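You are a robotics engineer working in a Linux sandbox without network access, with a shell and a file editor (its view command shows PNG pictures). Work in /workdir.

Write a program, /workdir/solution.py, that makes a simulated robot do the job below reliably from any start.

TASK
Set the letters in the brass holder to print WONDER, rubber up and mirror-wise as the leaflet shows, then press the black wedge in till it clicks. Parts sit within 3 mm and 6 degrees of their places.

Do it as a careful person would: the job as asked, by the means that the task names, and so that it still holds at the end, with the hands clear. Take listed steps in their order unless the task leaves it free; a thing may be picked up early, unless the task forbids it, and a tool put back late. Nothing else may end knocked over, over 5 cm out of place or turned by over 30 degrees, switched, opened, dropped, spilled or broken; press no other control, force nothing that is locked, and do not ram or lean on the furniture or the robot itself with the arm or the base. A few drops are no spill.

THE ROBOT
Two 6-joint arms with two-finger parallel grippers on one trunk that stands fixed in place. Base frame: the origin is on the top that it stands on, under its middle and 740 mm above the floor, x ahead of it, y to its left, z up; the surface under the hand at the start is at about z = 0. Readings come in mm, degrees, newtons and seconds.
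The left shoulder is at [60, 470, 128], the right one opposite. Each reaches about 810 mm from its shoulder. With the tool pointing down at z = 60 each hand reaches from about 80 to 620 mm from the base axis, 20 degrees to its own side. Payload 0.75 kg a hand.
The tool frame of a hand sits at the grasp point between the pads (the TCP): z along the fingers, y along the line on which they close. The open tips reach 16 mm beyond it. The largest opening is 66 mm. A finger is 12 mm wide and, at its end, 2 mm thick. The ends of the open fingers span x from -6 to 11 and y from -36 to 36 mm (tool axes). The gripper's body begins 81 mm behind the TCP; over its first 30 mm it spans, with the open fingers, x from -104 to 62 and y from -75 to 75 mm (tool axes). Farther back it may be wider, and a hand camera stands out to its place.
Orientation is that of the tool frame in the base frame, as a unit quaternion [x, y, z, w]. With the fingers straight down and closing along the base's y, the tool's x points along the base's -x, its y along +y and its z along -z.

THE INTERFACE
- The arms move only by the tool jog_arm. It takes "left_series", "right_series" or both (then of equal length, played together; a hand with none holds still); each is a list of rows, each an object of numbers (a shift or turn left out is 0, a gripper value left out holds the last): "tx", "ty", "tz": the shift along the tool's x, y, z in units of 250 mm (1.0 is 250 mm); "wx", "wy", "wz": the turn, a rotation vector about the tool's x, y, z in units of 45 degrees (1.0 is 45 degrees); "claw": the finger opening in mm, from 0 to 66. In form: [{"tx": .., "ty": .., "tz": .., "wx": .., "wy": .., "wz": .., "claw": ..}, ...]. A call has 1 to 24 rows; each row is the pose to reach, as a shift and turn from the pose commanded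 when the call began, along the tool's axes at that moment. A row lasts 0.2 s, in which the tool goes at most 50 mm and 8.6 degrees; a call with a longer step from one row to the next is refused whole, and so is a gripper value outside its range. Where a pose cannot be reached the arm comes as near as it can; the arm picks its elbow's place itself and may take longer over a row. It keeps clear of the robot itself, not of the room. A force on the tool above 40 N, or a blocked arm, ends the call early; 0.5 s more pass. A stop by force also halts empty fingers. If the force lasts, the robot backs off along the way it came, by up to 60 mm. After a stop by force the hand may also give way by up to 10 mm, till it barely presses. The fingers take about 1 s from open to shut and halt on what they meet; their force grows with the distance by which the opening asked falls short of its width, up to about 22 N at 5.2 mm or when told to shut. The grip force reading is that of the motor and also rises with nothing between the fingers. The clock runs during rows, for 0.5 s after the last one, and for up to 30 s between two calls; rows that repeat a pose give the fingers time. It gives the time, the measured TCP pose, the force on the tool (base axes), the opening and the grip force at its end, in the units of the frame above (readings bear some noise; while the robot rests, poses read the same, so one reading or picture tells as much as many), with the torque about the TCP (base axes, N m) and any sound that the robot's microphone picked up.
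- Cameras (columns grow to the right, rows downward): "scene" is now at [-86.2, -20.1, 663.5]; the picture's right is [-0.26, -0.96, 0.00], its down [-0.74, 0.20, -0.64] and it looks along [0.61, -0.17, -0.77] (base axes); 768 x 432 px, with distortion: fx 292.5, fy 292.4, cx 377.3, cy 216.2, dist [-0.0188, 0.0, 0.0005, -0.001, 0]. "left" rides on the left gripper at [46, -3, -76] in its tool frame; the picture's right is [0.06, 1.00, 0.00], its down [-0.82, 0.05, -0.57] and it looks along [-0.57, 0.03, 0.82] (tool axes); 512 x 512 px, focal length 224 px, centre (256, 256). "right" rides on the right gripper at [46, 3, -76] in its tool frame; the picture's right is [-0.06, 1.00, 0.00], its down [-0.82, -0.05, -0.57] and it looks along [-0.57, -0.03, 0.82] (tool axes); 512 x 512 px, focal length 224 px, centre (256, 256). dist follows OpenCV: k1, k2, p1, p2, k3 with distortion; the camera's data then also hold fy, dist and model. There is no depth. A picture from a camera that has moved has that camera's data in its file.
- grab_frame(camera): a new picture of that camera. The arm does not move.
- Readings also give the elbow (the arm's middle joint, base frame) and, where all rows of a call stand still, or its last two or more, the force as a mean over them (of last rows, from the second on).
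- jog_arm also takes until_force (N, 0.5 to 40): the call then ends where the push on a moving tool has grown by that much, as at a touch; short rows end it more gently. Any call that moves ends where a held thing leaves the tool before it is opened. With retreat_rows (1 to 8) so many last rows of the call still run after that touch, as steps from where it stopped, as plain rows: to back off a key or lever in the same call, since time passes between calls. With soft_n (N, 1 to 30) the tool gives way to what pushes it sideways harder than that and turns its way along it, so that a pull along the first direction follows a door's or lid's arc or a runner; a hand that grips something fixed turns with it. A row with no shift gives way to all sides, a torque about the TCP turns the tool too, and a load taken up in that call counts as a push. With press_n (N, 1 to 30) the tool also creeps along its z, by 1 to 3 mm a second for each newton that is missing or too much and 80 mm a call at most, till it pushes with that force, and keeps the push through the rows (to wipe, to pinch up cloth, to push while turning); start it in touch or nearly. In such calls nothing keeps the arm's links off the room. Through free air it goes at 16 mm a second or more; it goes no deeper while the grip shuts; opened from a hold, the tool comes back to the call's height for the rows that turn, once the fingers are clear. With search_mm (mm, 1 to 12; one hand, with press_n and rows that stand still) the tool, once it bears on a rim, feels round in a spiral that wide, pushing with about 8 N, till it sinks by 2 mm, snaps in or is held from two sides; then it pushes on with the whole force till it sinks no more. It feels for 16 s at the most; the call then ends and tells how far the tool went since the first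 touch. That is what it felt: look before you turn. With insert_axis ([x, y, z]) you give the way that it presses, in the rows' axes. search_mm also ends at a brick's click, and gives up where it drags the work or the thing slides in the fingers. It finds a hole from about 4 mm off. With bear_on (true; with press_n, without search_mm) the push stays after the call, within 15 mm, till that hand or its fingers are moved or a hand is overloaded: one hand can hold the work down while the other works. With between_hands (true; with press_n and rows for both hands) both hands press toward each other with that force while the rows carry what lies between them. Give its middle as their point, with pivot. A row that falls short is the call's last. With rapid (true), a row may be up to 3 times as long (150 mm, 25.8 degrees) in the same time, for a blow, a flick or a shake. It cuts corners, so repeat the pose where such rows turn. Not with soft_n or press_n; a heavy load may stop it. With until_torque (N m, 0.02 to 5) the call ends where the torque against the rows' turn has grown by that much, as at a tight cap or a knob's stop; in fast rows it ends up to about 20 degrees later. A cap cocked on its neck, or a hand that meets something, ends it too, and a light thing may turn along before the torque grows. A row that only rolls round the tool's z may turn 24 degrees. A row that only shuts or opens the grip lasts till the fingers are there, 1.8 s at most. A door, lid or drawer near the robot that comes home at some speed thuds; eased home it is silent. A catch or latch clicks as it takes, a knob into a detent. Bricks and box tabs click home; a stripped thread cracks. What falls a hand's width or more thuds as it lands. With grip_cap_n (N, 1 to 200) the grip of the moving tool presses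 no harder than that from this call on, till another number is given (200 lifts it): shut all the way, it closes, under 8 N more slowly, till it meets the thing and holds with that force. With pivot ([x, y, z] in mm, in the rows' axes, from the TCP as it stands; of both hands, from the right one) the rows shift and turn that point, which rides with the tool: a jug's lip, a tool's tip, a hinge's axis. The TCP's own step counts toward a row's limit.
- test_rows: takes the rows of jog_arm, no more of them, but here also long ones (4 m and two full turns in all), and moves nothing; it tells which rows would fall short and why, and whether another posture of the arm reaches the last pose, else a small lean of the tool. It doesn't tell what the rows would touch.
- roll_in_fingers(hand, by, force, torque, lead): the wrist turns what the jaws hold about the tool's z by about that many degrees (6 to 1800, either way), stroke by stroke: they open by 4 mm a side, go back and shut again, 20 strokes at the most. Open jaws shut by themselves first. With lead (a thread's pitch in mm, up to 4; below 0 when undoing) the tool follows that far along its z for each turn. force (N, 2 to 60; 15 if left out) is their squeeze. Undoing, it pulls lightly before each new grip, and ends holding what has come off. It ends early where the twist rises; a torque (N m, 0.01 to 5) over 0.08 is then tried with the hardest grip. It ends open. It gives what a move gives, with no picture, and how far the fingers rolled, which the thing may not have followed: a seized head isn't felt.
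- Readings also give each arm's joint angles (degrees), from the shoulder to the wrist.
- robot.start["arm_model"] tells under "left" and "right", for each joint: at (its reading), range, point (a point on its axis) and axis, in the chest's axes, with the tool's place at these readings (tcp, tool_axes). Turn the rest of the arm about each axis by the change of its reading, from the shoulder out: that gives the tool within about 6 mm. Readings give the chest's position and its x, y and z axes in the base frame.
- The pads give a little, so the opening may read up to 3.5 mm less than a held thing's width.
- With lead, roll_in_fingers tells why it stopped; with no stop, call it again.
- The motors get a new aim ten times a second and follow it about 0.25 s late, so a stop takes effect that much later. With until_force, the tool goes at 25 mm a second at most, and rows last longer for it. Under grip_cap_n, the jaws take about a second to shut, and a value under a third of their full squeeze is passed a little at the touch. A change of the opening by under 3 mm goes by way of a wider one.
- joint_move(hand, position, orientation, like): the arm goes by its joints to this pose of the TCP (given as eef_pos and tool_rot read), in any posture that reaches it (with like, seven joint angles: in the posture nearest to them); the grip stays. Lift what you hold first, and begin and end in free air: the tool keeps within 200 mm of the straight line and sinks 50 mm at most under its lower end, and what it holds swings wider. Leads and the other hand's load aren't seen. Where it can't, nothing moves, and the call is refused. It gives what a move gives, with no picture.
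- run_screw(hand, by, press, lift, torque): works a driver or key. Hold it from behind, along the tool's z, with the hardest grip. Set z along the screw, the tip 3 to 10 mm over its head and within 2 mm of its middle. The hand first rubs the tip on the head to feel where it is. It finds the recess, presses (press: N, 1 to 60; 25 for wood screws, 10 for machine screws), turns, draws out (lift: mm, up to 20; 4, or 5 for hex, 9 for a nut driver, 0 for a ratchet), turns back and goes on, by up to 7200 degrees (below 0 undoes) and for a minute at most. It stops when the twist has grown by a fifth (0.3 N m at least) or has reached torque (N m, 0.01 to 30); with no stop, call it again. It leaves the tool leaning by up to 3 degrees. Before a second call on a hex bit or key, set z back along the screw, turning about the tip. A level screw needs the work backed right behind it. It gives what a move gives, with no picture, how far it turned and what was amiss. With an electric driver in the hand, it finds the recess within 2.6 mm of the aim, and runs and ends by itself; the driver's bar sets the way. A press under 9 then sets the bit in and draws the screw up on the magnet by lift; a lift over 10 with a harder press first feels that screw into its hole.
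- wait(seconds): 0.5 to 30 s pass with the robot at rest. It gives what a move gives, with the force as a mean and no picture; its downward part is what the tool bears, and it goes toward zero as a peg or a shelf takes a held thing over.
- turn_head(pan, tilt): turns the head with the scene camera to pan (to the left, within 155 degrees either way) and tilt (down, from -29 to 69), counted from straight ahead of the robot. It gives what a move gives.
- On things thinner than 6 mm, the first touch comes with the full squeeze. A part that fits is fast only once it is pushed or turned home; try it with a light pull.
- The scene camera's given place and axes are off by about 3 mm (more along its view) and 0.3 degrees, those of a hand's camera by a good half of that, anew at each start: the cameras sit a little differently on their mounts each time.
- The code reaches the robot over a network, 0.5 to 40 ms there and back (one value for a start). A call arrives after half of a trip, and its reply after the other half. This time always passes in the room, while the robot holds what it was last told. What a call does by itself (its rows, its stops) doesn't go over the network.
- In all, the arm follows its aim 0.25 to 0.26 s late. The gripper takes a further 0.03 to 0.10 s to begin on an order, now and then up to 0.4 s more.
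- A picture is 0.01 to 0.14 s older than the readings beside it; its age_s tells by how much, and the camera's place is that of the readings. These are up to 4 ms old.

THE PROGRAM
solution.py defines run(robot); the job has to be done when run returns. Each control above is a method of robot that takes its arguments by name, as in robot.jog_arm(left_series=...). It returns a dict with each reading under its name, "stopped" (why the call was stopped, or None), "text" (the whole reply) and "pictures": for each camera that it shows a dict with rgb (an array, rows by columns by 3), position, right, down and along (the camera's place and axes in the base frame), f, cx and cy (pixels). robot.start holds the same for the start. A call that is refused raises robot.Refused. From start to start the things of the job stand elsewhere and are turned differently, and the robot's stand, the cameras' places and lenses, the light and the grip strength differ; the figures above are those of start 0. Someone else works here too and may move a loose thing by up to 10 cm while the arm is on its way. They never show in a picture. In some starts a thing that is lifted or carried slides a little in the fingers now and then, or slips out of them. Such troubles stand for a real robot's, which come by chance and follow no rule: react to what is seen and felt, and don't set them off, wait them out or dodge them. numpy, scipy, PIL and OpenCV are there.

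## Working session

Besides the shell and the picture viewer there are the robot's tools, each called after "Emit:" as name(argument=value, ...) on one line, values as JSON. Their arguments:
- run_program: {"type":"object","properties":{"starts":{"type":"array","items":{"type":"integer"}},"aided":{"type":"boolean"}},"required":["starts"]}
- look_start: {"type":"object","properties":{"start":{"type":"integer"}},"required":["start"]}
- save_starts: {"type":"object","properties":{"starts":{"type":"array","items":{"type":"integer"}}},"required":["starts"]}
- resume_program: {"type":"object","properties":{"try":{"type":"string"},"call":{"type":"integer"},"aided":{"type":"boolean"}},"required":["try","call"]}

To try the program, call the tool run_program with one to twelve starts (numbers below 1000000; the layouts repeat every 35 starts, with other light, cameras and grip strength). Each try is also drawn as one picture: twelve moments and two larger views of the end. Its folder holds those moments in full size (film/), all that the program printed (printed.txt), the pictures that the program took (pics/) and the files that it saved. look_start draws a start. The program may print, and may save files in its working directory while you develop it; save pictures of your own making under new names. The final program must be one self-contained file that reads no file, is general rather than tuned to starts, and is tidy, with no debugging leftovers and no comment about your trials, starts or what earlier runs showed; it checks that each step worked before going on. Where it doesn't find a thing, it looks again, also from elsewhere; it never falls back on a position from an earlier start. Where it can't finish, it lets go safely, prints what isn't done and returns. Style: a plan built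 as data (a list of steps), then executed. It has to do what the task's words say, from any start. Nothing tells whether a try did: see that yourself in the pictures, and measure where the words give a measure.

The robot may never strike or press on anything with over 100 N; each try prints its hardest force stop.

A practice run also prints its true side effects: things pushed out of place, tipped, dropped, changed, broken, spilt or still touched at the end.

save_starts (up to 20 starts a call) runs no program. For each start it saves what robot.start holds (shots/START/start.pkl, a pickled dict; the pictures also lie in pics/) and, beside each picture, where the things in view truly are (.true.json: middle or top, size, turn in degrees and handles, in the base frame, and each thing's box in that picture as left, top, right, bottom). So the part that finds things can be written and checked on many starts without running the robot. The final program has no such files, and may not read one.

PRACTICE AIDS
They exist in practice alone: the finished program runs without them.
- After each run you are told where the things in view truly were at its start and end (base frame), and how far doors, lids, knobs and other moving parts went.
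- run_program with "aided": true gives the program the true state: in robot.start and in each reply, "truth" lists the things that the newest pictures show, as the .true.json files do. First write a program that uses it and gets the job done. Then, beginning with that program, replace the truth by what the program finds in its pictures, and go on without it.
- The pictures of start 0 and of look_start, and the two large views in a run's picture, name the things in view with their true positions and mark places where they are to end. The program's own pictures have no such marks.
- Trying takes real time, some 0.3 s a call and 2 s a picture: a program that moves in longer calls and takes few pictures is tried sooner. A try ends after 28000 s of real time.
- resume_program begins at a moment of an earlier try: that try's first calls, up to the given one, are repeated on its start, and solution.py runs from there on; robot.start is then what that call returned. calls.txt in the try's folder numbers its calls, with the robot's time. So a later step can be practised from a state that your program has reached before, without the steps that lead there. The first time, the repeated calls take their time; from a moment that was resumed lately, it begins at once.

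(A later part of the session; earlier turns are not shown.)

```bash
cd /workdir && cat parts/p2*
```

```text
# ----------------------------------------------------------------------------------------- vision

RED, YELLOW, DARK, GREY = range(4)               # what sets a thing off; GREY: lighter or darker
CHANNELS = np.array([[1, -1.4, 0.4], [0, 1, -1], [-1 / 3] * 3, [1 / 3] * 3], np.float32)
BLACK = 72                                       # darker than any shadow
FINGER_OUTLINE = np.array([[15.3, 19.3, -20], [8.17, 0.48, 18.24], [-1.29, -0.22, 16.34],
                           [-14.5, 3.45, -20]])
Fit = namedtuple("Fit", "pose share count across")   # of the edge points met; across: not along x


class Solid:
    """Stacked rectangles (width, depth, z) of one colour; an open end adjoins another solid."""

    def __init__(self, channel, rings, bottom=True, top=True, seam=None, x=0.0):
        self.channel, self.seam = channel, seam
        self.corners = np.array([(x + sx * w / 2, sy * d / 2, z) for w, d, z in rings
                                 for sx, sy in ((1, -1), (1, 1), (-1, 1), (-1, -1))])
        last = len(self.corners) - 4
        self.faces = [(r + i, r + (i + 1) % 4, r + 4 + (i + 1) % 4, r + 4 + i)
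                      for r in range(0, last, 4) for i in range(4)]
        self.faces += [(3, 2, 1, 0)] * bottom + [tuple(range(last, last + 4))] * top
        a, b, c = (self.corners[[face[i] for face in self.faces]] for i in range(3))
        self.normals = np.cross(b - a, c - b)
        self.offsets = (self.normals * a).sum(1)

    def outline(self, eye):
        """The edges round the faces that an eye sees, running one way; if grey, also those between."""
        edges = {(face[i], face[(i + 1) % 4]) for i in range(4)
                 for face in itertools.compress(self.faces, self.normals @ eye > self.offsets)}
        return [(self.corners[i], self.corners[j], self.channel) for i, j in sorted(edges)
                if ((j, i) not in edges or self.channel == GREY and i < j)
                and not self.corners[i, 2] == self.corners[j, 2] == self.seam]


class Shape:
    def __init__(self, *solids):
        self.solids = solids
        self.corners = np.vstack([solid.corners for solid in solids])
        self.middle = (self.corners.min(0) + self.corners.max(0)) / 2

    def outline(self, eye):
        return [edge for solid in self.solids for edge in solid.outline(eye)]

    def resting(self, rotation, x, y, z=0.0):
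        """Its pose when it rests at height z, turned so, with its middle over x, y."""
        middle, lowest = carry(rotation, self.middle), carry(rotation, self.corners)[:, 2].min()
        return shift(x - middle[0], y - middle[1], z - lowest) @ rotation


class FilledHolder(Shape):
    """The holder and the rubber of its letters, with or without the ends of the row."""

    def __init__(self, count, slack, row_ends):
        length, self.row_ends = row_end(count) + CHANNEL_END, row_ends
        rings = [(length, DEPTH, FLOOR + z) for z in (WOOD_TOP, RUBBER_TOP)]
        rubber = Solid(RED, rings, x=slack + length / 2 - CHANNEL_END)
        super().__init__(*HOLDER.solids, *[rubber] * (count > 0))

    def outline(self, eye):
        """The holder's end faces mirror the table, so only their upper edges count."""
        return [(a, b, channel) for a, b, channel in super().outline(eye)
                if a[0] != b[0] or (self.row_ends if channel == RED else a[2] == b[2] == RIM)]


class Fingers:
    """The outline of both fingers in the tool's frame."""
    middle = np.zeros(3)

    def __init__(self, opening):
        one = FINGER_OUTLINE + (0, opening / 2, 0)
        self.sides = one, one * (1, -1, 1)

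    def outline(self, _eye):
        return [(a, b, DARK) for line in (self.sides[0], self.sides[1][::-1])
                for a, b in zip(line, line[1:])]


def stamp_shape(width):
    return Shape(Solid(YELLOW, [(width, DEPTH, 0), (width, DEPTH, WOOD_TOP)], top=False,
                       seam=WOOD_TOP),
                 Solid(RED, [(width, DEPTH, WOOD_TOP), (width, DEPTH, RUBBER_TOP)], bottom=False))


SHAPES = {letter: stamp_shape(WIDTH[letter]) for letter in GLYPHS}
TOPS = {letter: Shape(shape.solids[-1]) for letter, shape in SHAPES.items()}
WEDGE_RINGS = [(WEDGE_FOOT, DEPTH, 0), *((WIDTH[WEDGE], DEPTH, z) for z in (WEDGE_TAPER, WEDGE_TOP))]
SHAPES[WEDGE] = Shape(Solid(DARK, WEDGE_RINGS))
TOPS[WEDGE] = Shape(Solid(GREY, WEDGE_RINGS, seam=WEDGE_TAPER))      # for before other dark things
HOLDER = Shape(Solid(YELLOW, [(HOLDER_LENGTH, HOLDER_WIDTH, 1),
                              (HOLDER_LENGTH, HOLDER_WIDTH, RIM)]))


def remap(image, pixels):
    grid = np.float32(pixels).reshape(len(pixels), -1, 2)
    values = cv2.remap(image, grid, None, cv2.INTER_LINEAR, borderMode=cv2.BORDER_REPLICATE)
    return values.reshape(pixels.shape[:-1] + image.shape[2:])


def likeness(a, b):
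    a, b = a - a.mean(), b - b.mean()
    return float((a * b).sum() / (np.linalg.norm(a) * np.linalg.norm(b) + 1e-9))


def spread_of(place, tilt):
    """How far a guess at a resting piece may be off, about and along its own axes."""
    up = abs(place[2, :3])
    return np.r_[tilt + (6 - tilt) * up, 4 + up]


def weight_of(fit):
    return fit.share * np.sqrt(fit.count)


def lying(name, point, rests):
    """The poses of a piece that rests in one of these ways at a point, turned anyhow."""
    return [SHAPES[name].resting(turn(z=yaw) @ rest, *point[:2])
            for rest in rests for yaw in range(0, 180 if abs(rest[2, 2]) > 0.5 else 360, 12)]


def camera_pose(picture):
    axes = np.array([picture["right"], picture["down"], picture["along"]]).T
    return pose(picture["position"], Rotation.from_matrix(axes).as_matrix())


class View:
    """A picture, balanced so that the table is a middle grey, and its camera's pose."""

    def __init__(self, picture, camera):
        self.camera = camera
        self.focal = np.array([picture["f"], picture.get("fy", picture["f"])])
        self.centre = np.array([picture["cx"], picture["cy"]]) - 0.5
        rgb = np.float32(picture["rgb"])
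        if "dist" in picture:
            lens = np.eye(3)
            lens[[0, 1], [0, 1]], lens[:2, 2] = self.focal, self.centre
            rgb = cv2.undistort(rgb, lens, np.array(picture["dist"], float))
        lit = rgb[::4, ::4].reshape(-1, 3)
        lit = lit[lit.min(1) > 0.55 * np.percentile(lit.min(1), 85)]
        tint = np.median(lit / lit.mean(1, keepdims=True), 0)
        self.rgb = np.float32(rgb * 140 / (tint * np.median(lit.mean(1))))
        self.channels = self.rgb @ CHANNELS.T
        soft = cv2.GaussianBlur(self.channels, (0, 0), 0.8)
        self.grey = soft[..., GREY]
        self.redness = soft[..., RED] / (self.grey + 20)
        self.yellowness = soft[..., YELLOW] / (self.grey + 20)
        self.warmth = self.redness + 1.4 * self.yellowness
        darkness = 0.5 - self.grey / 280
        self.tints = np.clip(np.dstack([self.redness, self.yellowness, darkness, darkness]), 0, 0.5)
        self.blind = np.ones(rgb.shape[:2], np.uint8)
        self.blind[5:-5, 5:-5] = 0

    def project(self, points):
        local = carry(inverse(self.camera), points)
        return self.focal * local[..., :2] / np.maximum(local[..., 2:], 5) + self.centre

    def drop(self, pixels, z):
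        """The points at height z that these pixels show."""
        flat = (np.asarray(pixels, float) - self.centre) / self.focal
        rays = np.concatenate([flat, np.ones_like(flat[..., :1])], -1) @ self.camera[:3, :3].T
        eye = self.camera[:3, 3]
        return eye + rays * (z - eye[2]) / np.minimum(rays[..., 2:], -1e-3)

    def cover(self, mask, points, margin=4):
        """Paint the outline of a convex thing into a mask."""
        hull = cv2.convexHull(np.int32(np.clip(self.project(points), -4000, 4000)))
        cv2.fillConvexPoly(mask, hull, 1)
        if margin:
            cv2.polylines(mask, [hull], True, 1, 2 * margin)
        return mask

    def hide_fingers(self, tool, opening):
        for side in Fingers(opening).sides:
            outer, tip, heel, inner = self.project(carry(tool, side))
            away = np.sign(outer[0] - tip[0]) * 600
            edge = np.int32([outer + (away, -70), outer, tip, heel, heel + 8 * (inner - heel),
                             outer + (away, 600)])
            cv2.fillPoly(self.blind, [edge], 1)
            cv2.polylines(self.blind, [edge], True, 1, 7)
        self.blind[470:] = 1

    def hidden(self, pixels, blind=None):
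        blind = self.blind if blind is None else blind
        pixels = np.int32(np.clip(pixels + 0.5, 0, np.array(blind.shape[::-1]) - 1))
        return blind[pixels[..., 1], pixels[..., 0]] > 0

    def sample(self, image, points):
        return remap(image, self.project(points))

    def edge_points(self, shape, place, blind, spacing=5):
        """Points along the outline in view: in the shape's frame, their direction and channel."""
        found = [np.zeros((0, 7))]
        for a, b, channel in shape.outline(carry(inverse(place), self.camera[:3, 3])):
            part = np.linspace(0, 1, 60)
            pixels = self.project(carry(place, a + np.outer(part, b - a)))
            run = np.r_[0, np.cumsum(np.minimum(np.hypot(*np.diff(pixels, axis=0).T), 30))]
            count = int((run[-1] - 4) / spacing)
            if count > 0:
                part = np.interp(2 + (np.arange(count) + 0.5) * (run[-1] - 4) / count, run, part)
                way = np.r_[(b - a) / np.linalg.norm(b - a), channel]
                found.append(np.c_[a + np.outer(part, b - a), np.tile(way, (count, 1))])
        found = np.vstack(found)
        found = found[~self.hidden(self.project(carry(place, found[:, :3])), blind)]
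        return found[:, :3], found[:, 3:6], np.int32(found[:, 6])

    def find_edges(self, place, points, ways, channels, reach, on_brass):
        """Seek each edge across its line, where its channel falls off toward the outside."""
        pixels = self.project(carry(place, points))
        along = self.project(carry(place, points + 0.1 * ways)) - pixels
        along /= np.linalg.norm(along, axis=1, keepdims=True) + 1e-9
        outward = along[:, ::-1] * (-1, 1)
        steps = np.arange(-reach - 2, reach + 2.01, 0.25)
        grid = (pixels[:, None, None] + steps[:, None, None] * outward[:, None, None]
                + np.arange(-2, 3)[:, None] * along[:, None, None])
        index = np.arange(len(points))
        profile = remap(self.channels, grid).mean(2)[index, :, channels]
        fall = -4 * gaussian_filter1d(profile, 2.4, axis=1, order=1)[:, 7:-7]
        either_way = (channels == GREY) | on_brass & (channels == YELLOW)
        fall[either_way] = abs(fall[either_way])
        steps, middle = steps[8:-8], fall[:, 1:-1]
        peaks = np.where((middle > fall[:, :-2]) & (middle >= fall[:, 2:]), middle, 0)
        best = np.argmax(peaks * np.exp(-0.5 * (steps / reach) ** 2), 1)
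        a, b, c = (fall[index, best + i] for i in range(3))
        offset = steps[best] + 0.125 * (a - c) / np.minimum(a - 2 * b + c, -1e-6)
        clear = peaks[index, best] > np.where(channels >= DARK, 7, 3)
        return pixels + np.where(clear, offset, 0)[:, None] * outward, outward, clear

    def fit(self, shape, guess, spread, reaches=(6, 4, 3, 2, 2), blind=None, on_brass=False):
        """Lay a shape's outline on the picture's edges.

        spread tells how far the guess may be off: turns about, then shifts along its own axes.
        """
        def moved(change):
            rotation = spin(change[:3])
            return guess @ pose(shape.middle + change[3:] - rotation @ shape.middle, rotation)

        change, firmness = np.zeros(6), np.diag(np.power(spread, -2.0))
        for reach in reaches:
            points, ways, channels = self.edge_points(shape, moved(change), blind)
            if len(points) < 4:
                return Fit(guess, 0.0, 0, 0)
            edges, outward, clear = self.find_edges(moved(change), points, ways, channels, reach,
                                                    on_brass)

            def misses(change):
                return ((self.project(carry(moved(change), points)) - edges) * outward).sum(1)

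            slopes = np.array([misses(change + 0.01 * step) - misses(change - 0.01 * step)
                               for step in np.eye(6)]).T / 0.02
            for scale in (reach / 2, reach / 3, reach / 4):
                miss = misses(change)
                weighed = slopes.T * clear / (1 + (miss / scale) ** 2) ** 2 / (0.2 * reach) ** 2
                change = change - np.linalg.solve(weighed @ slopes + firmness,
                                                  weighed @ miss + firmness @ change)
        met = clear & (abs(misses(change)) < 1.0)
        return Fit(moved(change), met.mean(), met.sum(), met[abs(ways[:, 0]) < 0.5].sum())

    def contrasts(self, shape, places, blind, gap):
        """For poses round the middle one, how sharply a shape's colours lie inside its outline."""
        guess = places[len(places) // 2]
        points, ways, channels = self.edge_points(shape, guess, np.zeros_like(self.blind), 7)
        if not len(points):
            return np.zeros(len(places))
        ends = np.einsum("nij,kpj->knpi", places[:, :3, :3], np.array([points, points + ways]))
        pixels, ahead = self.project(ends + places[:, None, :3, 3])
        outward = (ahead - pixels)[..., ::-1] * (-1, 1)
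        outward *= gap / (np.linalg.norm(outward, axis=-1, keepdims=True) + 1e-9)
        seen = ~self.hidden(pixels, blind)
        step = remap(self.tints, pixels - outward) - remap(self.tints, pixels + outward)
        step = step[:, np.arange(len(points)), channels]
        step = np.where(channels == GREY, abs(step), step)
        return (step * seen).sum(1) / (seen.sum(1) + 0.15 * len(points))

    def best_outline(self, shape, places, blind=None, gap=2.5):
        """Of poses round the middle one, that which suits the picture best."""
        distance = np.linalg.norm(places[:, :3, 3] - places[len(places) // 2, :3, 3], axis=1)
        return places[np.argmax((self.contrasts(shape, places, blind, gap) + 1e-6) * (400 - distance))]

    def blobs(self, mask, least):
        """The pixels of each connected patch of a mask."""
        count, labels, stats, _ = cv2.connectedComponentsWithStats(np.uint8(mask))
        return [np.argwhere(labels[y:y + h, x:x + w] == i)[:, ::-1] + (x, y)
                for i, (x, y, w, h, area) in enumerate(stats) if i and area >= least]

    def cluttered(self):
        """The blind pixels, and those of dark things much larger than the wedge."""
        radius = self.focal[0] * 32 / self.camera[2, 3]
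        core = cv2.distanceTransform(np.uint8(self.grey < BLACK + 9), cv2.DIST_L2, 5) > radius
        return self.blind | (cv2.distanceTransform(np.uint8(~core), cv2.DIST_L2, 5) < radius + 3)

    def things(self, where, least):
        """The patches of wood and rubber, and the small black patches beside them."""
        brass = cv2.erode(np.uint8(self.yellowness > 0.5), np.ones((3, 3)))
        where = where & (cv2.dilate(brass, np.ones((9, 9))) == 0)
        warm, taken = self.blobs(where & (self.warmth > 0.25), least), self.cluttered()
        for pixels in warm:
            self.cover(taken, self.drop(pixels, 0), 3)
        thin = np.ones((1 + 2 * int(self.focal[0] * 3 / self.camera[2, 3]),) * 2)
        black = np.uint8(where & (taken == 0) & (self.grey < BLACK))
        return warm, self.blobs(cv2.morphologyEx(black, cv2.MORPH_OPEN, thin), least)

    def ground(self):
        """The point of the table behind each pixel."""
        return self.drop(np.moveaxis(np.indices(self.grey.shape)[::-1], 0, -1), 0)

    def shows(self, point, radius=0.0):
        """Whether what lies round a point is in the clear, and seen from steeply above."""
        ray = self.camera[:3, 3] - point
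        around = point + radius * np.array([[1, 0, 0], [0, 1, 0], [-1, 0, 0], [0, -1, 0]])
        return np.hypot(*ray[:2]) < 1.1 * ray[2] and not self.hidden(self.project(around)).any()

    def face(self, place, width, z=GLYPH_TOP - 0.3):
        """The ink on a stamp's top, laid out like the glyphs."""
        ticks = (np.arange(14) - 6.5) / 16
        points = np.stack(np.broadcast_arrays(ticks * width, -ticks[:, None] * DEPTH, z), -1)
        return -self.sample(self.rgb, carry(place, points))[..., 0]

    def reads(self, letter, place):
        return likeness(self.face(place, WIDTH[letter]), GLYPHS[letter])

    def label(self, letter, place):
        """How much better index letters show on the y sides of a stamp than on its x sides."""
        eye, marks = carry(inverse(place), self.camera[:3, 3]), 0.0
        for axis, sign in ((1, 1), (0, -1)):
            half = (WIDTH[letter], DEPTH)[axis] / 2
            slant = (abs(eye[axis]) - half) / np.linalg.norm(eye)
            if slant > 0.15:
                points = np.zeros((15, 15, 3))
                points[..., axis] = np.sign(eye[axis]) * half
                points[..., 1 - axis] = np.linspace(-5, 5, 15)
                points[..., 2] = np.linspace(9, 22, 15)[:, None]
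                wood = self.sample(self.grey, carry(place, points))
                marks += sign * (wood.std(1).mean() / wood.mean() - 0.04)
        return marks

    def rubber_tops(self, z):
        """Guesses at the pose of each red top: (pose, extent along x, extent along y)."""
        red = cv2.morphologyEx(np.uint8(self.redness > 0.26), cv2.MORPH_CLOSE, np.ones((5, 5)))
        for pixels in self.blobs(red, 60):
            points = self.drop(pixels, z + RUBBER_TOP - 0.6)
            (x, y), (a, b), yaw = cv2.minAreaRect(np.float32(points[:, :2]))
            if 10 < min(a, b) and max(a, b) < 38 and self.hidden(pixels).mean() < 0.15:
                yield upright(x, y, yaw, z), a, b

    def read_stamp(self, top, a, b, tilt):
        """Which letter a red top shows: (letter, fit), or None."""
        guesses = []
        for quarter, letter in itertools.product(range(4), GLYPHS):
            if quarter < 2 or letter not in TWO_WAY:
                place, (along, across) = top @ turn(z=90 * quarter), ((a, b), (b, a))[quarter % 2]
                misfit = abs(np.log(along / across * DEPTH / WIDTH[letter]))
                guesses.append((self.reads(letter, place) - misfit, letter, place))
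        results = []
        for _, letter, place in sorted(guesses, key=lambda guess: -guess[0])[:4]:
            fit = self.fit(SHAPES[letter], place, spread_of(place, tilt), (4, 3, 2, 2))
            match = self.reads(letter, fit.pose)
            if match > 0.68 and fit.share > 0.55:
                hint = np.clip(self.label(letter, fit.pose), -0.05, 0.05) * (letter == "O")
                results.append((match + 0.2 * fit.share + hint, letter, fit))
        return max(results, key=lambda result: result[0])[1:] if results else None

    def make_out(self, shape, guesses, tilt, least, span=13.5):
        """The fit of a shape near one of these poses, if it meets the least share; else None."""
        blind, ticks, peaks = self.cluttered(), np.arange(-span, span + 1, 1.5), []
        for guess in guesses:
            places = nudges(guess, ticks, ticks, [0])
            scores = self.contrasts(shape, places, blind, 2)
            best = scores == maximum_filter(scores.reshape(len(ticks), -1), 5).ravel()
            peaks += zip(scores[best], places[best])
        fit = max((self.fit(shape, place, spread_of(place, tilt), (4, 3, 2, 2), blind)
                   for _, place in sorted(peaks, key=lambda peak: -peak[0])[:10]), key=weight_of)
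        return fit if fit.share > least and fit.count > 6 + (least > 0.6) else None
```

```bash
cd /workdir && cat parts/p3*
```

```text
# ---------------------------------------------------------------------------------------- the arm

NEARLY = np.array([0.12, 0.7, 0.2, 0, 0, 0])


class Arm:
    """One arm.  Poses given to it are true ones; it allows for its joints' offsets and friction."""

    def __init__(self, robot, hand, sounds):
        self.robot, self.hand, self.sounds, self.reply = robot, hand, sounds, robot.start
        self.command = self.reading()
        self.mount = inverse(self.reading()) @ camera_pose(robot.start["pictures"][hand])
        self.mount_error = np.eye(4)
        self.offsets, self.doubt = np.zeros(6), np.eye(6) * 3.0 ** 2
        self.bias, self.adrift = np.zeros(6), True

    def value(self, name):
        return self.reply[f"{self.hand}_{name}"]

    def reading(self):
        return pose(self.value("eef_pos"), Rotation.from_quat(self.value("tool_rot")).as_matrix())

    def axes(self, tool):
        return forward(self.hand, joints_for(self.hand, tool)).axes

    def to_true(self, tool, sign=1):
        return pose(tool[:3, 3], spin(sign * self.offsets @ self.axes(tool)) @ tool[:3, :3])

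    def to_read(self, tool):
        near = self.to_true(tool, -1)
        return pose(tool[:3, 3], spin(-self.offsets @ self.axes(near)) @ tool[:3, :3])

    def tool(self):
        return self.to_true(self.reading())

    def learn(self, view, error, spread):
        """Refine the joints' offsets from the turn by which a view is off, and right the view."""
        axes = self.axes(view.reading).T
        self.doubt += np.eye(6) * 0.15 ** 2
        gain = self.doubt @ axes.T @ np.linalg.inv(axes @ self.doubt @ axes.T + spread)
        self.offsets = self.offsets + gain @ error
        self.doubt -= gain @ axes @ self.doubt
        before = view.tool
        self.place(view)
        return view.tool @ inverse(before)

    def tilt_doubt(self):
        axes = self.axes(self.reading()).T[:2]
        return max(0.5, np.sqrt(np.trace(axes @ self.doubt @ axes.T) / 2))

    def place(self, view):
        view.tool = self.to_true(view.reading)
        view.camera = view.tool @ self.mount_error @ self.mount

    def look(self):
        picture = self.robot.grab_frame(camera=self.hand)["pictures"][self.hand]
        view = View(picture, np.eye(4))
        view.reading = camera_pose(picture) @ inverse(self.mount)
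        self.place(view)
        view.hide_fingers(view.tool, self.value("grip_width"))
        return view

    def calibrate(self):
        """Find from the fingers' outline where the camera sits on the hand."""
        view, fingers = self.look(), Fingers(self.value("grip_width"))
        view.blind[:] = 0
        fits = [view.fit(fingers, view.tool @ shift(z=z), (0.05, 0.05, 0.05, 3, 3, 4),
                         (14, 10, 6, 6, 4, 3, 2, 2)) for z in (0, -3, 3)]
        fit = max(fits, key=lambda fit: fit.share)
        if fit.share > 0.7:
            self.mount_error = inverse(fit.pose) @ view.tool @ self.mount_error
        return fit.share > 0.7

    def rows(self, commands, claw=None):
        """The arguments that give commanded poses to the robot, one to a row."""
        rows = []
        for change in inverse(self.command) @ commands:
            numbers = np.r_[change[:3, 3] / 250, spin_of(change) / 45]
            rows.append(dict(zip(("tx", "ty", "tz", "wx", "wy", "wz"), map(float, numbers))))
            if claw is not None:
                rows[-1]["claw"] = float(claw)
        return {f"{self.hand}_series": rows}

    def can_take(self, tool, margin=5):
        """Whether the robot lets the hand come this close to the arm's own foot."""
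        inward = (SHOULDER[self.hand] - carry(tool, [(0, 0, 0), (0, 0, -110)]))[:, :2]
        distance = np.linalg.norm(inward, axis=1)
        if distance.min() > 190:
            return True
        closer = shift(*margin * inward[0] / distance[0]) @ self.to_read(tool)
        return "no clear posture" not in self.robot.test_rows(**self.rows([closer]))["text"]

    def send(self, commands, claw=None, step=40):
        """Go through commanded poses in rows of at most this step; tells whether all were met."""
        stops = []
        for a, b in zip([self.command, *commands], commands):
            count = 1 + int(max(np.linalg.norm((b - a)[:3, 3]) / step, angle_between(a, b) / 7.6))
            stops += [between(a, b, (i + 1) / count) for i in range(count)]
        for batch in np.array_split(stops, -(-len(stops) // 22)):
            self.reply = self.robot.jog_arm(**self.rows(batch, claw))
            self.command = batch[-1]
            self.sounds.append(str(self.reply.get("heard") or ""))
            if self.reply["stopped"]:
                self.command, self.adrift = self.reading(), True
                raise Trouble(self.reply["stopped"])
            if "out of reach" in self.reply["text"]:
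                self.command, self.adrift = self.lead(self.joints(), 0), True
                return False
        return True

    def grip(self, opening):
        self.send([self.command] * 2, opening)

    def aim(self, goal, now):
        """The joint angles for a goal; a heavy joint that is nearly there stays where it is."""
        goal, free = self.to_read(goal), np.ones(6, bool)
        wanted, weight = joints_for(self.hand, goal), np.array([1, 1, 1, 0.7, 0.7, 2.0])
        for group in ([1], [0, 2]):
            free[group] = abs(wanted - now)[group] > NEARLY[group]
            wanted[~free] = now[~free]
            chain = forward(self.hand, wanted)
            levers = np.radians(np.cross(chain.axes, chain.tool[:3, 3] - chain.points))
            miss = np.r_[goal[:3, 3] - chain.tool[:3, 3], spin_of(goal @ inverse(chain.tool))]
            wanted[free] += np.linalg.lstsq((np.c_[levers, chain.axes][free] * weight).T,
                                            miss * weight, rcond=None)[0]
        return wanted, np.sign(wanted - now) * (abs(wanted - now) > 0.1)

    def lead(self, joints, ways):
        """The command that takes the joints to these angles against their friction."""
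        points = forward(self.hand, joints).points - SHOULDER[self.hand]
        elbow, wrist = points[[2, 4]] @ spin((0, 0, joints[0]))[:, 0]
        load = (0.8 * elbow + 1.5 * wrist) / 1000
        sag = np.array([0, -1.22 * load, -0.42, 0, 0, 0])
        friction = np.array([0.14, 1.02 * load, 0.43, 0.18, 0.15, 0.22])
        return forward(self.hand, joints + sag + ways * friction + self.bias).tool

    def joints(self):
        return joints_for(self.hand, self.reading())

    def glide(self, goal, *before):
        """Go to a goal through free air, and note how far the joints stay behind."""
        wanted, ways = self.aim(goal, self.joints())
        commands = [self.lead(*self.aim(tool, self.joints())) for tool in before]
        commands += [self.lead(wanted, ways)] * 2 + [self.lead(wanted, 0)]
        if self.send(commands, step=12):
            self.bias += 0.5 * np.clip(wanted - self.joints(), -0.6, 0.6) * (1, 0, 1, 1, 1, 1)

    def settle(self, goal, within, tries):
        """Glide to a goal again and again till the tool is there; gives the distance left."""
        for _ in range(tries):
            off = inverse(goal) @ self.tool()
            if max(np.linalg.norm(off[:3, 3]), *abs(spin_of(off)) / (1.2, 1.2, 0.6)) < within:
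                break
            self.glide(goal)
        return np.linalg.norm((goal - self.tool())[:3, 3])

    def push(self, *goals):
        """Go slowly through goals that may lie beyond what the tool meets."""
        commands, now = [], self.joints()
        for goal in goals:
            now, ways = self.aim(goal, now)
            commands.append(self.lead(now, ways))
        self.send(commands, step=2)

    def follow(self, tools, claw=None):
        """Sweep through poses that lie close together."""
        self.bias[:] = 0
        commands = [self.lead(joints_for(self.hand, self.to_read(tool)), 0) for tool in tools]
        if not self.send(commands, claw):
            raise Trouble(f"the {self.hand} arm falls short")
        if self.adrift:                          # at first, or after a call cut short, the command is unknown
            self.reply = self.robot.joint_move(
                hand=self.hand, position=self.command[:3, 3].tolist(),
                orientation=Rotation.from_matrix(self.command[:3, :3]).as_quat().tolist(),
                like=self.value("joint angles"))
            self.adrift = False
```

```bash
cd /workdir && cat parts/p4*
```

```text
# --------------------------------------------------------------------------------------- the room

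BODY = np.array([[[-30, -75, -112], [30, 75, -81]], [[-106, -23, -135], [-30, 23, -81]],
                 [[30, -10, -90], [62, 10, -66]], [[-32, -32, -220], [32, 32, -112]]], float)
BODY += np.array([[-8], [8]])                    # boxes round the hand, with a margin
FIXED = np.array([(10, 0, z, 28) for z in range(0, 480, 30)]        # balls round the head's post
                 + [(*shoulder[:2], z, 62) for shoulder in SHOULDER.values() for z in (40, 110)]
                 + [(*shoulder[:2] + 82 * spin((0, 0, angle))[:2, 0], 3, 18)
                    for shoulder in SHOULDER.values() for angle in range(0, 360, 15)])
RIM_BALLS = np.array([(x, y, RIM - 5, 5) for x in range(-72, 73, 6) for y in (-15, 15)]
                     + [(x, y, RIM - 5, 5) for x in (-72, 72) for y in (-8, 0, 8)], float)
RASTER = np.array([(x, y, 16) for x in (90, 200, 310, 420) for y in range(-520, 200, 130)
                   if x > 200 or y > -300]       # places to search: a grid, and round the arm's foot
                  + [SHOULDER["right"] + spin((0, 0, angle)) @ (145, 0, -112)
                     for angle in (-35, 5, 45, 85)])
LEAFLET_LEAN, LONGEST_SPAN = np.radians(36), 594.0
FINGERTIP = np.array([3.0, 0.0, 17.0])
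FINGER_EDGES = np.array([[-6.2, 0.0, 4.0], [10.7, 0.0, 4.0]])       # level with the letters' tops
TUMBLED = (turn(y=90), turn(x=90), turn(x=180))
GRASPS = sorted((abs(pitch) / 12 + abs(along) / 2 + abs(skew) * 0.6, pitch, along, skew)
                for pitch in (0, 12, -12, 24, -24, 34, -36, -48)
                for along in (0, 4, -4) for skew in (0, 15, -15, 30, -30))
TRAVEL_HEIGHT, LOOK_HEIGHT, LAST_LOOK = 100.0, 75.0, 26.0    # the last two: over a grasp
DETOUR = 5.0                                     # the cost of putting a piece down on the way
Setting = namedtuple("Setting", "cost facing entry end")     # entry and end: along the holder


def finger_boxes(opening):
    one = np.array([[[-4, 0, 6], [10, 5, 18]], [[-7, 0, -6], [13, 12, 6]],
                    [[-15, 0, -30], [16, 24, -6]], [[-20, 0, -81], [20, 40, -30]]], float)
    one[..., 1] += opening / 2
    return np.concatenate([one, np.sort(one * (1, -1, 1), axis=1)])


def to_wrist(hand, tool):
    return tool[:3, 3] - HAND_LENGTH * tool[:3, 2] - SHOULDER[hand]


def within_reach(hand, tool):
    """A pose drawn in toward the shoulder as far as the arm needs it."""
    wrist = to_wrist(hand, tool)
    part = np.sqrt((LONGEST_SPAN - 4) ** 2 - wrist[2] ** 2) / np.hypot(*wrist[:2])
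    return shift(*wrist[:2] * min(part - 1, 0)) @ tool


def raised(hand, tool, height):
    """A pose higher up: back along the tool, but plumb among the things where the arm has room."""
    cramped = apart(tool, pose(SHOULDER[hand])) < 160
    plumb = 0 if cramped else np.clip(60 - tool[2, 3], 0, height)
    return shift(z=plumb) @ tool @ shift(z=(height - plumb) / tool[2, 2])


def lifted(hand, tool, height):
    return within_reach(hand, raised(hand, tool, height))


def to_polar(hand, tool):
    """A pose as bearing and distance from the shoulder, height, heading and lean."""
    x, y, z = tool[:3, 3] - SHOULDER[hand]
    joints = joints_for(hand, tool)
    heading = np.degrees(np.arctan2(-tool[0, 1], tool[1, 1]))
    heading = joints[0] - joints[5] + wrap(heading - joints[0] + joints[5])
    lean = spin_of(inverse(turn(z=heading) @ DOWN) @ tool)
    return np.r_[np.degrees(np.arctan2(y, x)), np.hypot(x, y), z, heading, lean]


def sweep(hand, stops):
    """The poses of a sweep round the shoulder through polar stops."""
    tools = []
    for a, b in zip(stops, stops[1:]):
        length = np.linalg.norm((np.radians(b[0] - a[0]) * max(a[1], b[1]), *(b - a)[1:3]))
        count = 1 + int(max(length / 30, np.linalg.norm((b - a)[3:]) / 7))
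        for bearing, distance, z, heading, *lean in np.linspace(a, b, count + 1)[1:]:
            position = SHOULDER[hand] + spin((0, 0, bearing)) @ (distance, 0, z)
            tools.append(pose(position) @ turn(z=heading) @ DOWN @ turn(*lean))
    return tools


def sweeps(hand, start, goal):
    """Ways from one pose to another: the direct one, then ways over the open middle."""
    ends = to_polar(hand, start), to_polar(hand, goal)
    yield sweep(hand, ends)
    for z, turning in itertools.product((5, 100), (0, 1)):
        hubs = []
        for bearing, _, _, heading, *_ in ends:
            inward = np.clip(bearing, *sorted(-SIDE[hand] * np.array([20, 60])))
            hubs.append(np.r_[inward, 330, z, heading + turning * (inward - bearing), 0, 0, 0])
        yield sweep(hand, (ends[0], *hubs, ends[1]))


def pitch_of(tool):
    """How far a tool is turned from straight down about the line on which its fingers close."""
    return np.degrees(np.arctan2(tool[2, 0], -tool[2, 2]))


def grasp_width(name, hold):
    return np.ptp(SHAPES[name].corners @ hold[:3, 1])


def holds(name, piece):
    """The ways to take a piece from above, as (effort, the tool's pose in the piece's frame)."""
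    corners = carry(piece, SHAPES[name].corners)
    x, y, _ = carry(piece, SHAPES[name].middle)
    z = corners[:, 2].min() + np.clip(np.ptp(corners[:, 2]) - 6, 11, 22)
    for effort, pitch, along, skew in GRASPS:
        for axis, side in itertools.product(np.argsort(abs(piece[2, :3]))[:2], (90, -90)):
            heading = np.degrees(np.arctan2(piece[1, axis], piece[0, axis])) + side + skew
            tip = upright(x, y, heading, z) @ shift(x=along) @ turn(y=pitch) @ DOWN @ shift(z=6)
            yield effort, inverse(piece) @ tip @ pose(-FINGERTIP)


def gripped(name, hold, opening):
    """A hold after the fingers have centred the piece and, if they have shut so far, squared it."""
    middle, piece = SHAPES[name].middle, inverse(hold)
    square = turned(piece, righting(piece, axis=1), middle)
    if opening < grasp_width(name, inverse(square)) + 0.5:
        piece = square
    return inverse(shift(y=-carry(piece, middle)[1]) @ piece)


class Room:
    """What is known of the things on the table."""

    def __init__(self, arms):
        self.arms = arms
        self.wall, self.leaflet = -590.0, upright(430, -200, 0)
        self.holder = None
        self.row = []            # the pieces that are set
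        self.slack = 0.0         # how far they stand from the holder's plain end
        self.pieces = {}         # the poses of the loose ones that have been told apart
        self.dropped = set()     # the pieces that may have tumbled
        self.stopovers = []      # the pieces that have been put down on the way
        self.failed = []         # the hands and tool poses that did not get at a piece
        self.spots = []          # where something small has been seen
        self.shades = []         # a raster over the table, what the head sees worst coming first

    def on_table(self, points):
        x, y = points[..., 0], points[..., 1]
        return ((carry(inverse(self.leaflet), points)[..., 0] < -4) & (np.hypot(x, y) > 72)
                & (x > -40) & (y > self.wall + 8) & (y < 235))

    def in_holder(self, point, margin=0.0):
        if self.holder is None:
            return False
        x, y, _ = abs(carry(inverse(self.holder), point))
        return bool(x < HOLDER_LENGTH / 2 + margin and y < HOLDER_WIDTH / 2 + margin)

    def seat(self, name):
        return self.holder @ shift(slot(name) + self.slack, 0, FLOOR)

    def middle(self, name):
        return carry(self.pieces[name], SHAPES[name].middle)

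    def map_bounds(self, view):
        """Find the dark foot of the side wall and the bright foot of the leaflet."""
        ys = np.arange(-700.0, -540.0)
        floor = np.stack(np.broadcast_arrays(np.arange(200.0, 460, 5)[:, None], ys, 0), -1)
        profile = np.median(view.sample(view.grey, floor), 0)
        self.wall = ys[np.argmax(gaussian_filter1d(profile, 14) - gaussian_filter1d(profile, 3))]
        places = nudges(upright(0, -200, 0), range(360, 620, 3), [0], range(-12, 13))
        line = np.array([(x, y, 0, 1) for y in range(-150, 151, 10) for x in (-5, 5)])
        grey = view.sample(view.grey, np.einsum("nij,pj->npi", places[:, :3], line))
        step = np.minimum(grey[:, 1::2] - grey[:, ::2], 50).mean(1)
        self.leaflet = places[np.argmax(step - 0.05 * places[:, 0, 3])]

    def map_holder(self, view, table):
        """Find the holder, but not which way round it lies; tells whether it was found."""
        fits = []
        for pixels in view.blobs(table & (view.yellowness > 0.42), 80):
            (x, y), (a, b), yaw = cv2.minAreaRect(np.float32(view.drop(pixels, 15)[:, :2]))
            if max(a, b) > 80:
                places = nudges(upright(x, y, yaw + 90 * (b > a)), range(-40, 41, 4),
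                                range(-9, 10, 3), range(-8, 9, 2))
                guess = view.best_outline(HOLDER, places)
                fits.append(view.fit(HOLDER, guess, (0.1, 0.1, 4, 6, 6, 0.5), (3, 2, 2)))
        fit = max(fits, key=lambda fit: fit.count, default=None)
        if fit is None or fit.share < 0.4:
            return False
        if self.holder is None:
            self.holder = upright(*fit.pose[:2, 3], yaw_of(fit.pose))
        swing = wrap(yaw_of(fit.pose) - yaw_of(self.holder), 180)
        if apart(fit.pose, self.holder) > 12 or abs(swing) > 8:
            self.holder = upright(*fit.pose[:2, 3], yaw_of(self.holder) + swing)
        return True

    def survey(self, view):
        """Take stock from the head's picture; tells whether the holder is in it."""
        self.map_bounds(view)
        table = self.on_table(view.ground()) & (view.blind == 0)
        found = self.map_holder(view, table)
        for pixels in itertools.chain(*view.things(table & ~self.holder_mask(view, 1), 12)):
            points = view.drop(pixels, 16)
            if np.ptp(points, axis=0).max() < 70:
                self.spots = self.spots_beyond(points.mean(0), 12) + [points.mean(0)]
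        around = np.array(list(itertools.product(range(-60, 61, 10), range(-60, 61, 10), [0])))
        light = view.sample(view.grey, RASTER[:, None] + around).mean(1)
        self.shades = list(filter(self.on_table, RASTER[np.argsort(light)]))
        return found

    def holder_mask(self, view, margin):
        """The pixels that show the holder and the row in it."""
        mask = np.zeros_like(view.blind)
        if self.holder is not None:
            view.cover(mask, carry(self.holder, HOLDER.corners), margin)
            for name in self.row:
                view.cover(mask, carry(self.seat(name), SHAPES[name].corners), margin)
        return mask > 0

    def legibility(self, view, holder, blind):
        """How well the letters of the row read if the holder lies so; fair if none is in view."""
        matches = []
        for letter in self.row[:LETTERS]:
            seat = holder @ inverse(self.holder) @ self.seat(letter)
            if not view.hidden(view.project(carry(seat, TOPS[letter].corners)), blind).any():
                matches.append(view.reads(letter, seat))
        return np.mean(matches or 0.6)

    def rest_height(self, point):
        return FLOOR if self.in_holder(point, -8) else 0.0

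    def read(self, view, tilt):
        """The loose stamps that stand in a hand's picture, as (letter, fit), the nearest first."""
        found = []
        for z in (0.0, FLOOR):
            for top, a, b in view.rubber_tops(z):
                point = carry(top, (0, 0, RUBBER_TOP))
                if self.on_table(point) and self.rest_height(point) == z and view.shows(point):
                    found.append(view.read_stamp(top, a, b, tilt))
        return sorted((stamp for stamp in found if stamp and stamp[0] not in self.row),
                      key=lambda stamp: apart(stamp[1].pose, view.camera))

    def notice(self, view, tilt):
        """Note what a hand's picture shows, and strike out what has gone.

        Gives the patches of wood that are no standing stamp.
        """
        seen, known = {}, np.uint8(self.holder_mask(view, 6))
        for letter, fit in self.read(view, tilt):
            seen[letter] = fit.pose
            view.cover(known, carry(fit.pose, SHAPES[letter].corners))
        warm, dark = view.things(self.on_table(view.ground()) & (known == 0) & (view.blind == 0), 90)
        warm = [view.drop(pixels, 14).mean(0) for pixels in warm]
        spots = list(warm)
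        if wedge := self.spot_wedge(view, [view.drop(pixels, 16).mean(0) for pixels in dark], tilt):
            seen[WEDGE] = wedge.pose
            spots.append(carry(wedge.pose, SHAPES[WEDGE].middle))
        self.spots = [spot for spot in self.spots if not view.shows(spot, 20)]
        self.spots += [spot for spot in spots if view.shows(spot, 20)]
        for name in list(self.pieces):
            point = self.middle(name)
            if view.shows(point, 20) and all(np.linalg.norm(point - spot) > 24 for spot in spots):
                self.forget(name)
        for name, place in seen.items():
            self.note(name, place)
        return warm

    def spot_wedge(self, view, spots, tilt):
        """The fit of the loose wedge at one of these dark spots, or where it was before."""
        rests, fits = [np.eye(4), *TUMBLED[:2] * (WEDGE in self.dropped)], []
        for spot in spots * (WEDGE not in self.row):
            if view.shows(spot, 16):
                fits.append(view.make_out(SHAPES[WEDGE], lying(WEDGE, spot, rests), tilt, 0.7)
                            or view.make_out(TOPS[WEDGE], lying(WEDGE, spot, rests[:1]), tilt, 0.8))
        if not any(fits) and WEDGE in self.pieces and view.shows(self.middle(WEDGE), 16):
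            fits.append(view.make_out(TOPS[WEDGE], [self.pieces[WEDGE]], tilt, 0.55))
        return max(filter(None, fits), key=weight_of, default=None)

    def note(self, name, place):
        point = carry(place, SHAPES[name].middle)
        rotation = turn(*righting(place)) @ pose(rotation=place[:3, :3])
        self.pieces[name] = SHAPES[name].resting(rotation, *point[:2], self.rest_height(point))

    def spots_beyond(self, point, distance):
        return [spot for spot in self.spots if np.hypot(*(spot - point)[:2]) > distance]

    def strangers(self):
        """The spots at which no known piece stands."""
        return [spot for spot in self.spots if not self.in_holder(spot, 6) and all(
            np.hypot(*(spot - self.middle(name))[:2]) > 26 for name in self.pieces)]

    def lose(self, name):
        """Count a piece among the unknown things again; it may have tumbled."""
        if name in self.pieces:
            point = self.middle(name)
            self.forget(name)
            self.spots.append(point)
        self.dropped.add(name)

    def forget(self, name):
        self.spots = self.spots_beyond(self.middle(name), 20)
        del self.pieces[name]

    def balls(self, without=None, holder=True):
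        """Balls (x, y, z, radius) round all that stands about."""
        balls = [FIXED] + [[(*spot, 16)] for spot in self.strangers()]
        balls += [[(*self.middle(name), 16)] for name in self.pieces if name != without]
        if holder and self.holder is not None:
            balls.append(np.c_[carry(self.holder, RIM_BALLS[:, :3]), RIM_BALLS[:, 3]])
            balls += [[(*carry(self.seat(name), (0, 0, 21)), 10)] for name in self.row]
        return np.vstack(balls)

    def clearance(self, hand, tool, opening, balls):
        """How many mm a pose is from touching something or from the arm's limits."""
        joints = joints_for(hand, tool)
        limits = (LONGEST_SPAN - np.linalg.norm(to_wrist(hand, tool)), joints[4] - 14,
                  3 * np.min((joints - JOINT_RANGE[0], JOINT_RANGE[1] - joints)) - 24)
        crook = SHOULDER[hand][1] + 300 * np.prod(np.sin(np.radians(joints[:2])))
        boxes = np.concatenate([BODY, finger_boxes(opening)])
        local = carry(inverse(tool), balls[:, :3])[:, None]
        outside = np.maximum(np.maximum(boxes[:, 0] - local, local - boxes[:, 1]), 0)
        loose = (np.linalg.norm(outside, axis=-1) - balls[:, 3:]).min()
        corners = carry(tool, boxes[:, np.indices((2, 2, 2)).reshape(3, 8).T, range(3)])
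        _, y, z = corners.reshape(-1, 3).T
        behind = carry(inverse(self.leaflet), corners)[..., 0].ravel()
        leaflet = z * np.sin(LEAFLET_LEAN) - behind * np.cos(LEAFLET_LEAN)
        other_job = np.minimum(np.maximum(235 - y, z - 60), np.maximum(275 - y, z - 145))
        return min(*limits, crook - self.wall - 42, loose, z.min(), y.min() - self.wall - 4,
                   leaflet.min(), other_job.min())

    def strain(self, hand, tools, opening, balls, leeway=4):
        """What it costs to bring the tool to these poses; infinite where it does not fit."""
        least = np.inf
        for tool in tools:
            least = min(least, self.clearance(hand, tool, opening, balls))
            if least < -leeway:
                return np.inf
        if not all(self.arms[hand].can_take(tool, min(5, 10 - leeway)) for tool in tools):
            return np.inf
        return max(0, 12 - least) / 8 + max(0, -least) * 2 + 0.5 * (hand == "left")

    def route(self, hand, start, goal, opening):
        """The poses of the first way to a goal that keeps clear of all things."""
        start, above = (lifted(hand, tool, max(0, TRAVEL_HEIGHT - tool[2, 3]))
                        for tool in (start, goal))
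        balls, ways = self.balls(), []
        enough = min(12, *(self.clearance(hand, tool, opening, balls) for tool in (start, above)))
        for tools in sweeps(hand, start, above):
            least = min(self.clearance(hand, tool, opening, balls) for tool in tools)
            ways.append((least - 100 * (not all(map(self.arms[hand].can_take, tools))), tools))
            if ways[-1][0] > enough - 2:
                break
        return [start, *max(ways, key=lambda way: way[0])[1], goal]

    def viewpoint(self, arm, point, distance, headings=range(0, 360, 30)):
        """A hand and a pose from which its camera has a point in the clear part of its picture."""
        balls, options, least, best = self.balls(), [], np.inf, None
        for hand, heading, pitch, aside in itertools.product(SIDE, headings, (0, 18, -18, -34),
                                                             (0, 60, -60)):
            tool = (pose(point) @ turn(z=heading) @ turn(y=pitch) @ DOWN
                    @ shift(0.09 * distance - 46, aside, 76 - distance))
            rolling = abs(joints_for(hand, tool)[5] - arm.joints()[5]) / 150
            effort = abs(pitch) / 12 + abs(aside) / 40 + (rolling if hand == arm.hand else 3)
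            options.append((effort, hand, tool))
        for effort, hand, tool in sorted(options, key=lambda option: option[0]):
            if effort < least and (cost := effort + self.strain(hand, [tool], 60, balls)) < least:
                least, best = cost, (hand, tool)
        return best

    def table_strain(self, hand, name, piece, hold, leeway=4):
        tools = [piece @ hold, *(lifted(hand, piece @ hold, z) for z in (LAST_LOOK, LOOK_HEIGHT))]
        return self.strain(hand, tools, grasp_width(name, hold) + 13, self.balls(name), leeway)

    def setting(self, hand, name, hold, leeway=0):
        """The best way to set a piece that is held so, if there is one.

        Where the plain end is hard to get at, the row stays short of it until later pieces push it.
        """
        if (abs(hold[1, 1]) < 0.99 or hold[2, 2] > -0.75
                or carry(hold, FINGERTIP)[2] < RIM - FLOOR + 1.5):
            return None
        balls, best = self.balls(without=name, holder=False), Setting(np.inf, None, 0, 0)
        most = min(most_slack(name), self.slack if self.row else np.inf)
        for slack, half in itertools.product(np.unique(np.minimum(range(0, 100, 15), most)),
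                                             range(1 + (name in TWO_WAY))):
            end = slot(name) + slack
            entry = slot(name) + GAP + (self.slack if self.row else slack)
            cost, facing = slack / 25, turn(z=180 * half)
            if name == WEDGE:                    # its fingers should pass beside the last letter
                entry = end = slot(name) + self.slack / 2
                cost += 2 * max(0, -5.5 - carry(facing @ hold, FINGER_EDGES)[:, 0].min())
            if cost < best.cost:
                tools = [self.holder @ shift(x, 0, FLOOR + z) @ facing @ hold
                         for x, z in ((end, 0), (entry, 0), (entry, 36))]
                tools.append(lifted(hand, tools[0], 55))
                stretch = max(np.linalg.norm(to_wrist(hand, tool)) for tool in tools[:2]) - 545
                cost += max(0, stretch) / 10 + self.strain(hand, tools, DEPTH + 10, balls, leeway)
                if cost < best.cost:
                    best = Setting(cost, facing, entry, end)
        return best if best.cost < np.inf else None

    def free_places(self, name):
        """Roomy places on the table, the handiest first."""
        balls = self.balls(without=name)
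        places = np.array([(x, y, 16) for x in range(110, 450, 30) for y in range(-390, 160, 30)
                           if np.hypot(x - 60, abs(y) - 470) > 225])
        room = (np.linalg.norm(places[:, None] - balls[:, :3], axis=-1) - balls[:, 3]).min(1)
        room = np.minimum(room, -carry(inverse(self.leaflet), places)[:, 0] - 30)
        cost = np.linalg.norm(places - (280, -100, 16), axis=1) - 4 * np.minimum(room, 65)
        return places[np.argsort(cost)][room[np.argsort(cost)] > 28]

    def best_setters(self, name):
        """The few hands and holds that take and set a piece most easily, as (cost, hand, hold)."""
        ways, least = [], np.inf
        for effort, hold in itertools.takewhile(lambda way: 2 * way[0] < least + 2.5,
                                                holds(name, np.eye(4))):
            for hand in SIDE:
                if setting := self.setting(hand, name, hold):
                    ways.append((2 * effort + setting.cost, hand, hold))
                    least = min(least, ways[-1][0])
        return sorted((way for way in ways if way[0] < least + 2.5), key=lambda way: way[0])

    def stopover(self, hand, name, hold, piece):
        """A pose on the table from which a piece that is held so is nearer to being set."""
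        rests = [piece @ turn(*hold[:3, 1] * angle) for angle in (0, 90, -90)]
        rests = [pose(rotation=spin(righting(rest)) @ rest[:3, :3]) for rest in rests]
        rest = min(rests, key=lambda rest: lean_of(rest) + 1000 * (abs(pitch_of(rest @ hold)) > 62))
        pitch = pitch_of(rest @ hold)            # what the wrist can't turn, the piece tips back
        rest = rest @ turn(*hold[:3, 1] * (np.clip(pitch, -40, 36) - pitch))
        z = max(0, 7 - carry(SHAPES[name].resting(rest, 0, 0) @ hold, FINGERTIP)[2])
        setters, least, best = self.best_setters(name) if lean_of(rest) < 45 else [], np.inf, None
        for x, y, _ in self.free_places(name):
            for yaw in range(0, 360, 30):
                goal = SHAPES[name].resting(turn(z=yaw) @ rest, x, y, z)
                if (cost := self.table_strain(hand, name, goal, hold)) < least:
                    flat = turned(goal, righting(goal), (0, 0, 0))
                    onward = (way[0] - setters[0][0] + self.table_strain(way[1], name, flat, way[2])
                              for way in setters)
                    cost += min(*onward, 4 * DETOUR) if setters else 0
                    if cost < least:
                        least, best = cost, goal
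            if least < 1.6:
                break
        return best

    def best_pick(self, name, piece):
        """The cheapest hand and hold to pick a piece up with, and whether they can set it."""
        least, best, setters = np.inf, None, self.best_setters(name)
        detour = DETOUR * (1 + self.stopovers.count(name)) + (setters[0][0] if setters else 0)
        for effort, hold in itertools.takewhile(lambda way: way[0] < least, holds(name, piece)):
            for hand in SIDE:
                cost = effort + 2 * DETOUR * sum(
                    hand == other and apart(piece @ hold, tool) < 20
                    and angle_between(piece @ hold, tool) < 19 for other, tool in self.failed)
                if cost < least and (cost := cost + self.table_strain(hand, name, piece, hold)) < least:
                    onward = detour * (1 if lean_of(piece) < 45 else 2 - self.rights(piece, hold))
                    setting = lean_of(piece) < 45 and self.setting(hand, name, hold)
                    direct = bool(setting) and effort + setting.cost < onward
                    cost += effort + setting.cost if direct else onward
                    if cost < least:
                        least, best = cost, (hand, hold, direct)
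        return best

    @staticmethod
    def rights(piece, hold):
        """Whether a quarter turn of the wrist brings a tumbled piece nearer to standing."""
        rests = (piece @ turn(*hold[:3, 1] * angle) for angle in (90, -90))
        return any(lean_of(rest) < lean_of(piece) - 45 and abs(pitch_of(rest @ hold)) < 57
                   for rest in rests)
```

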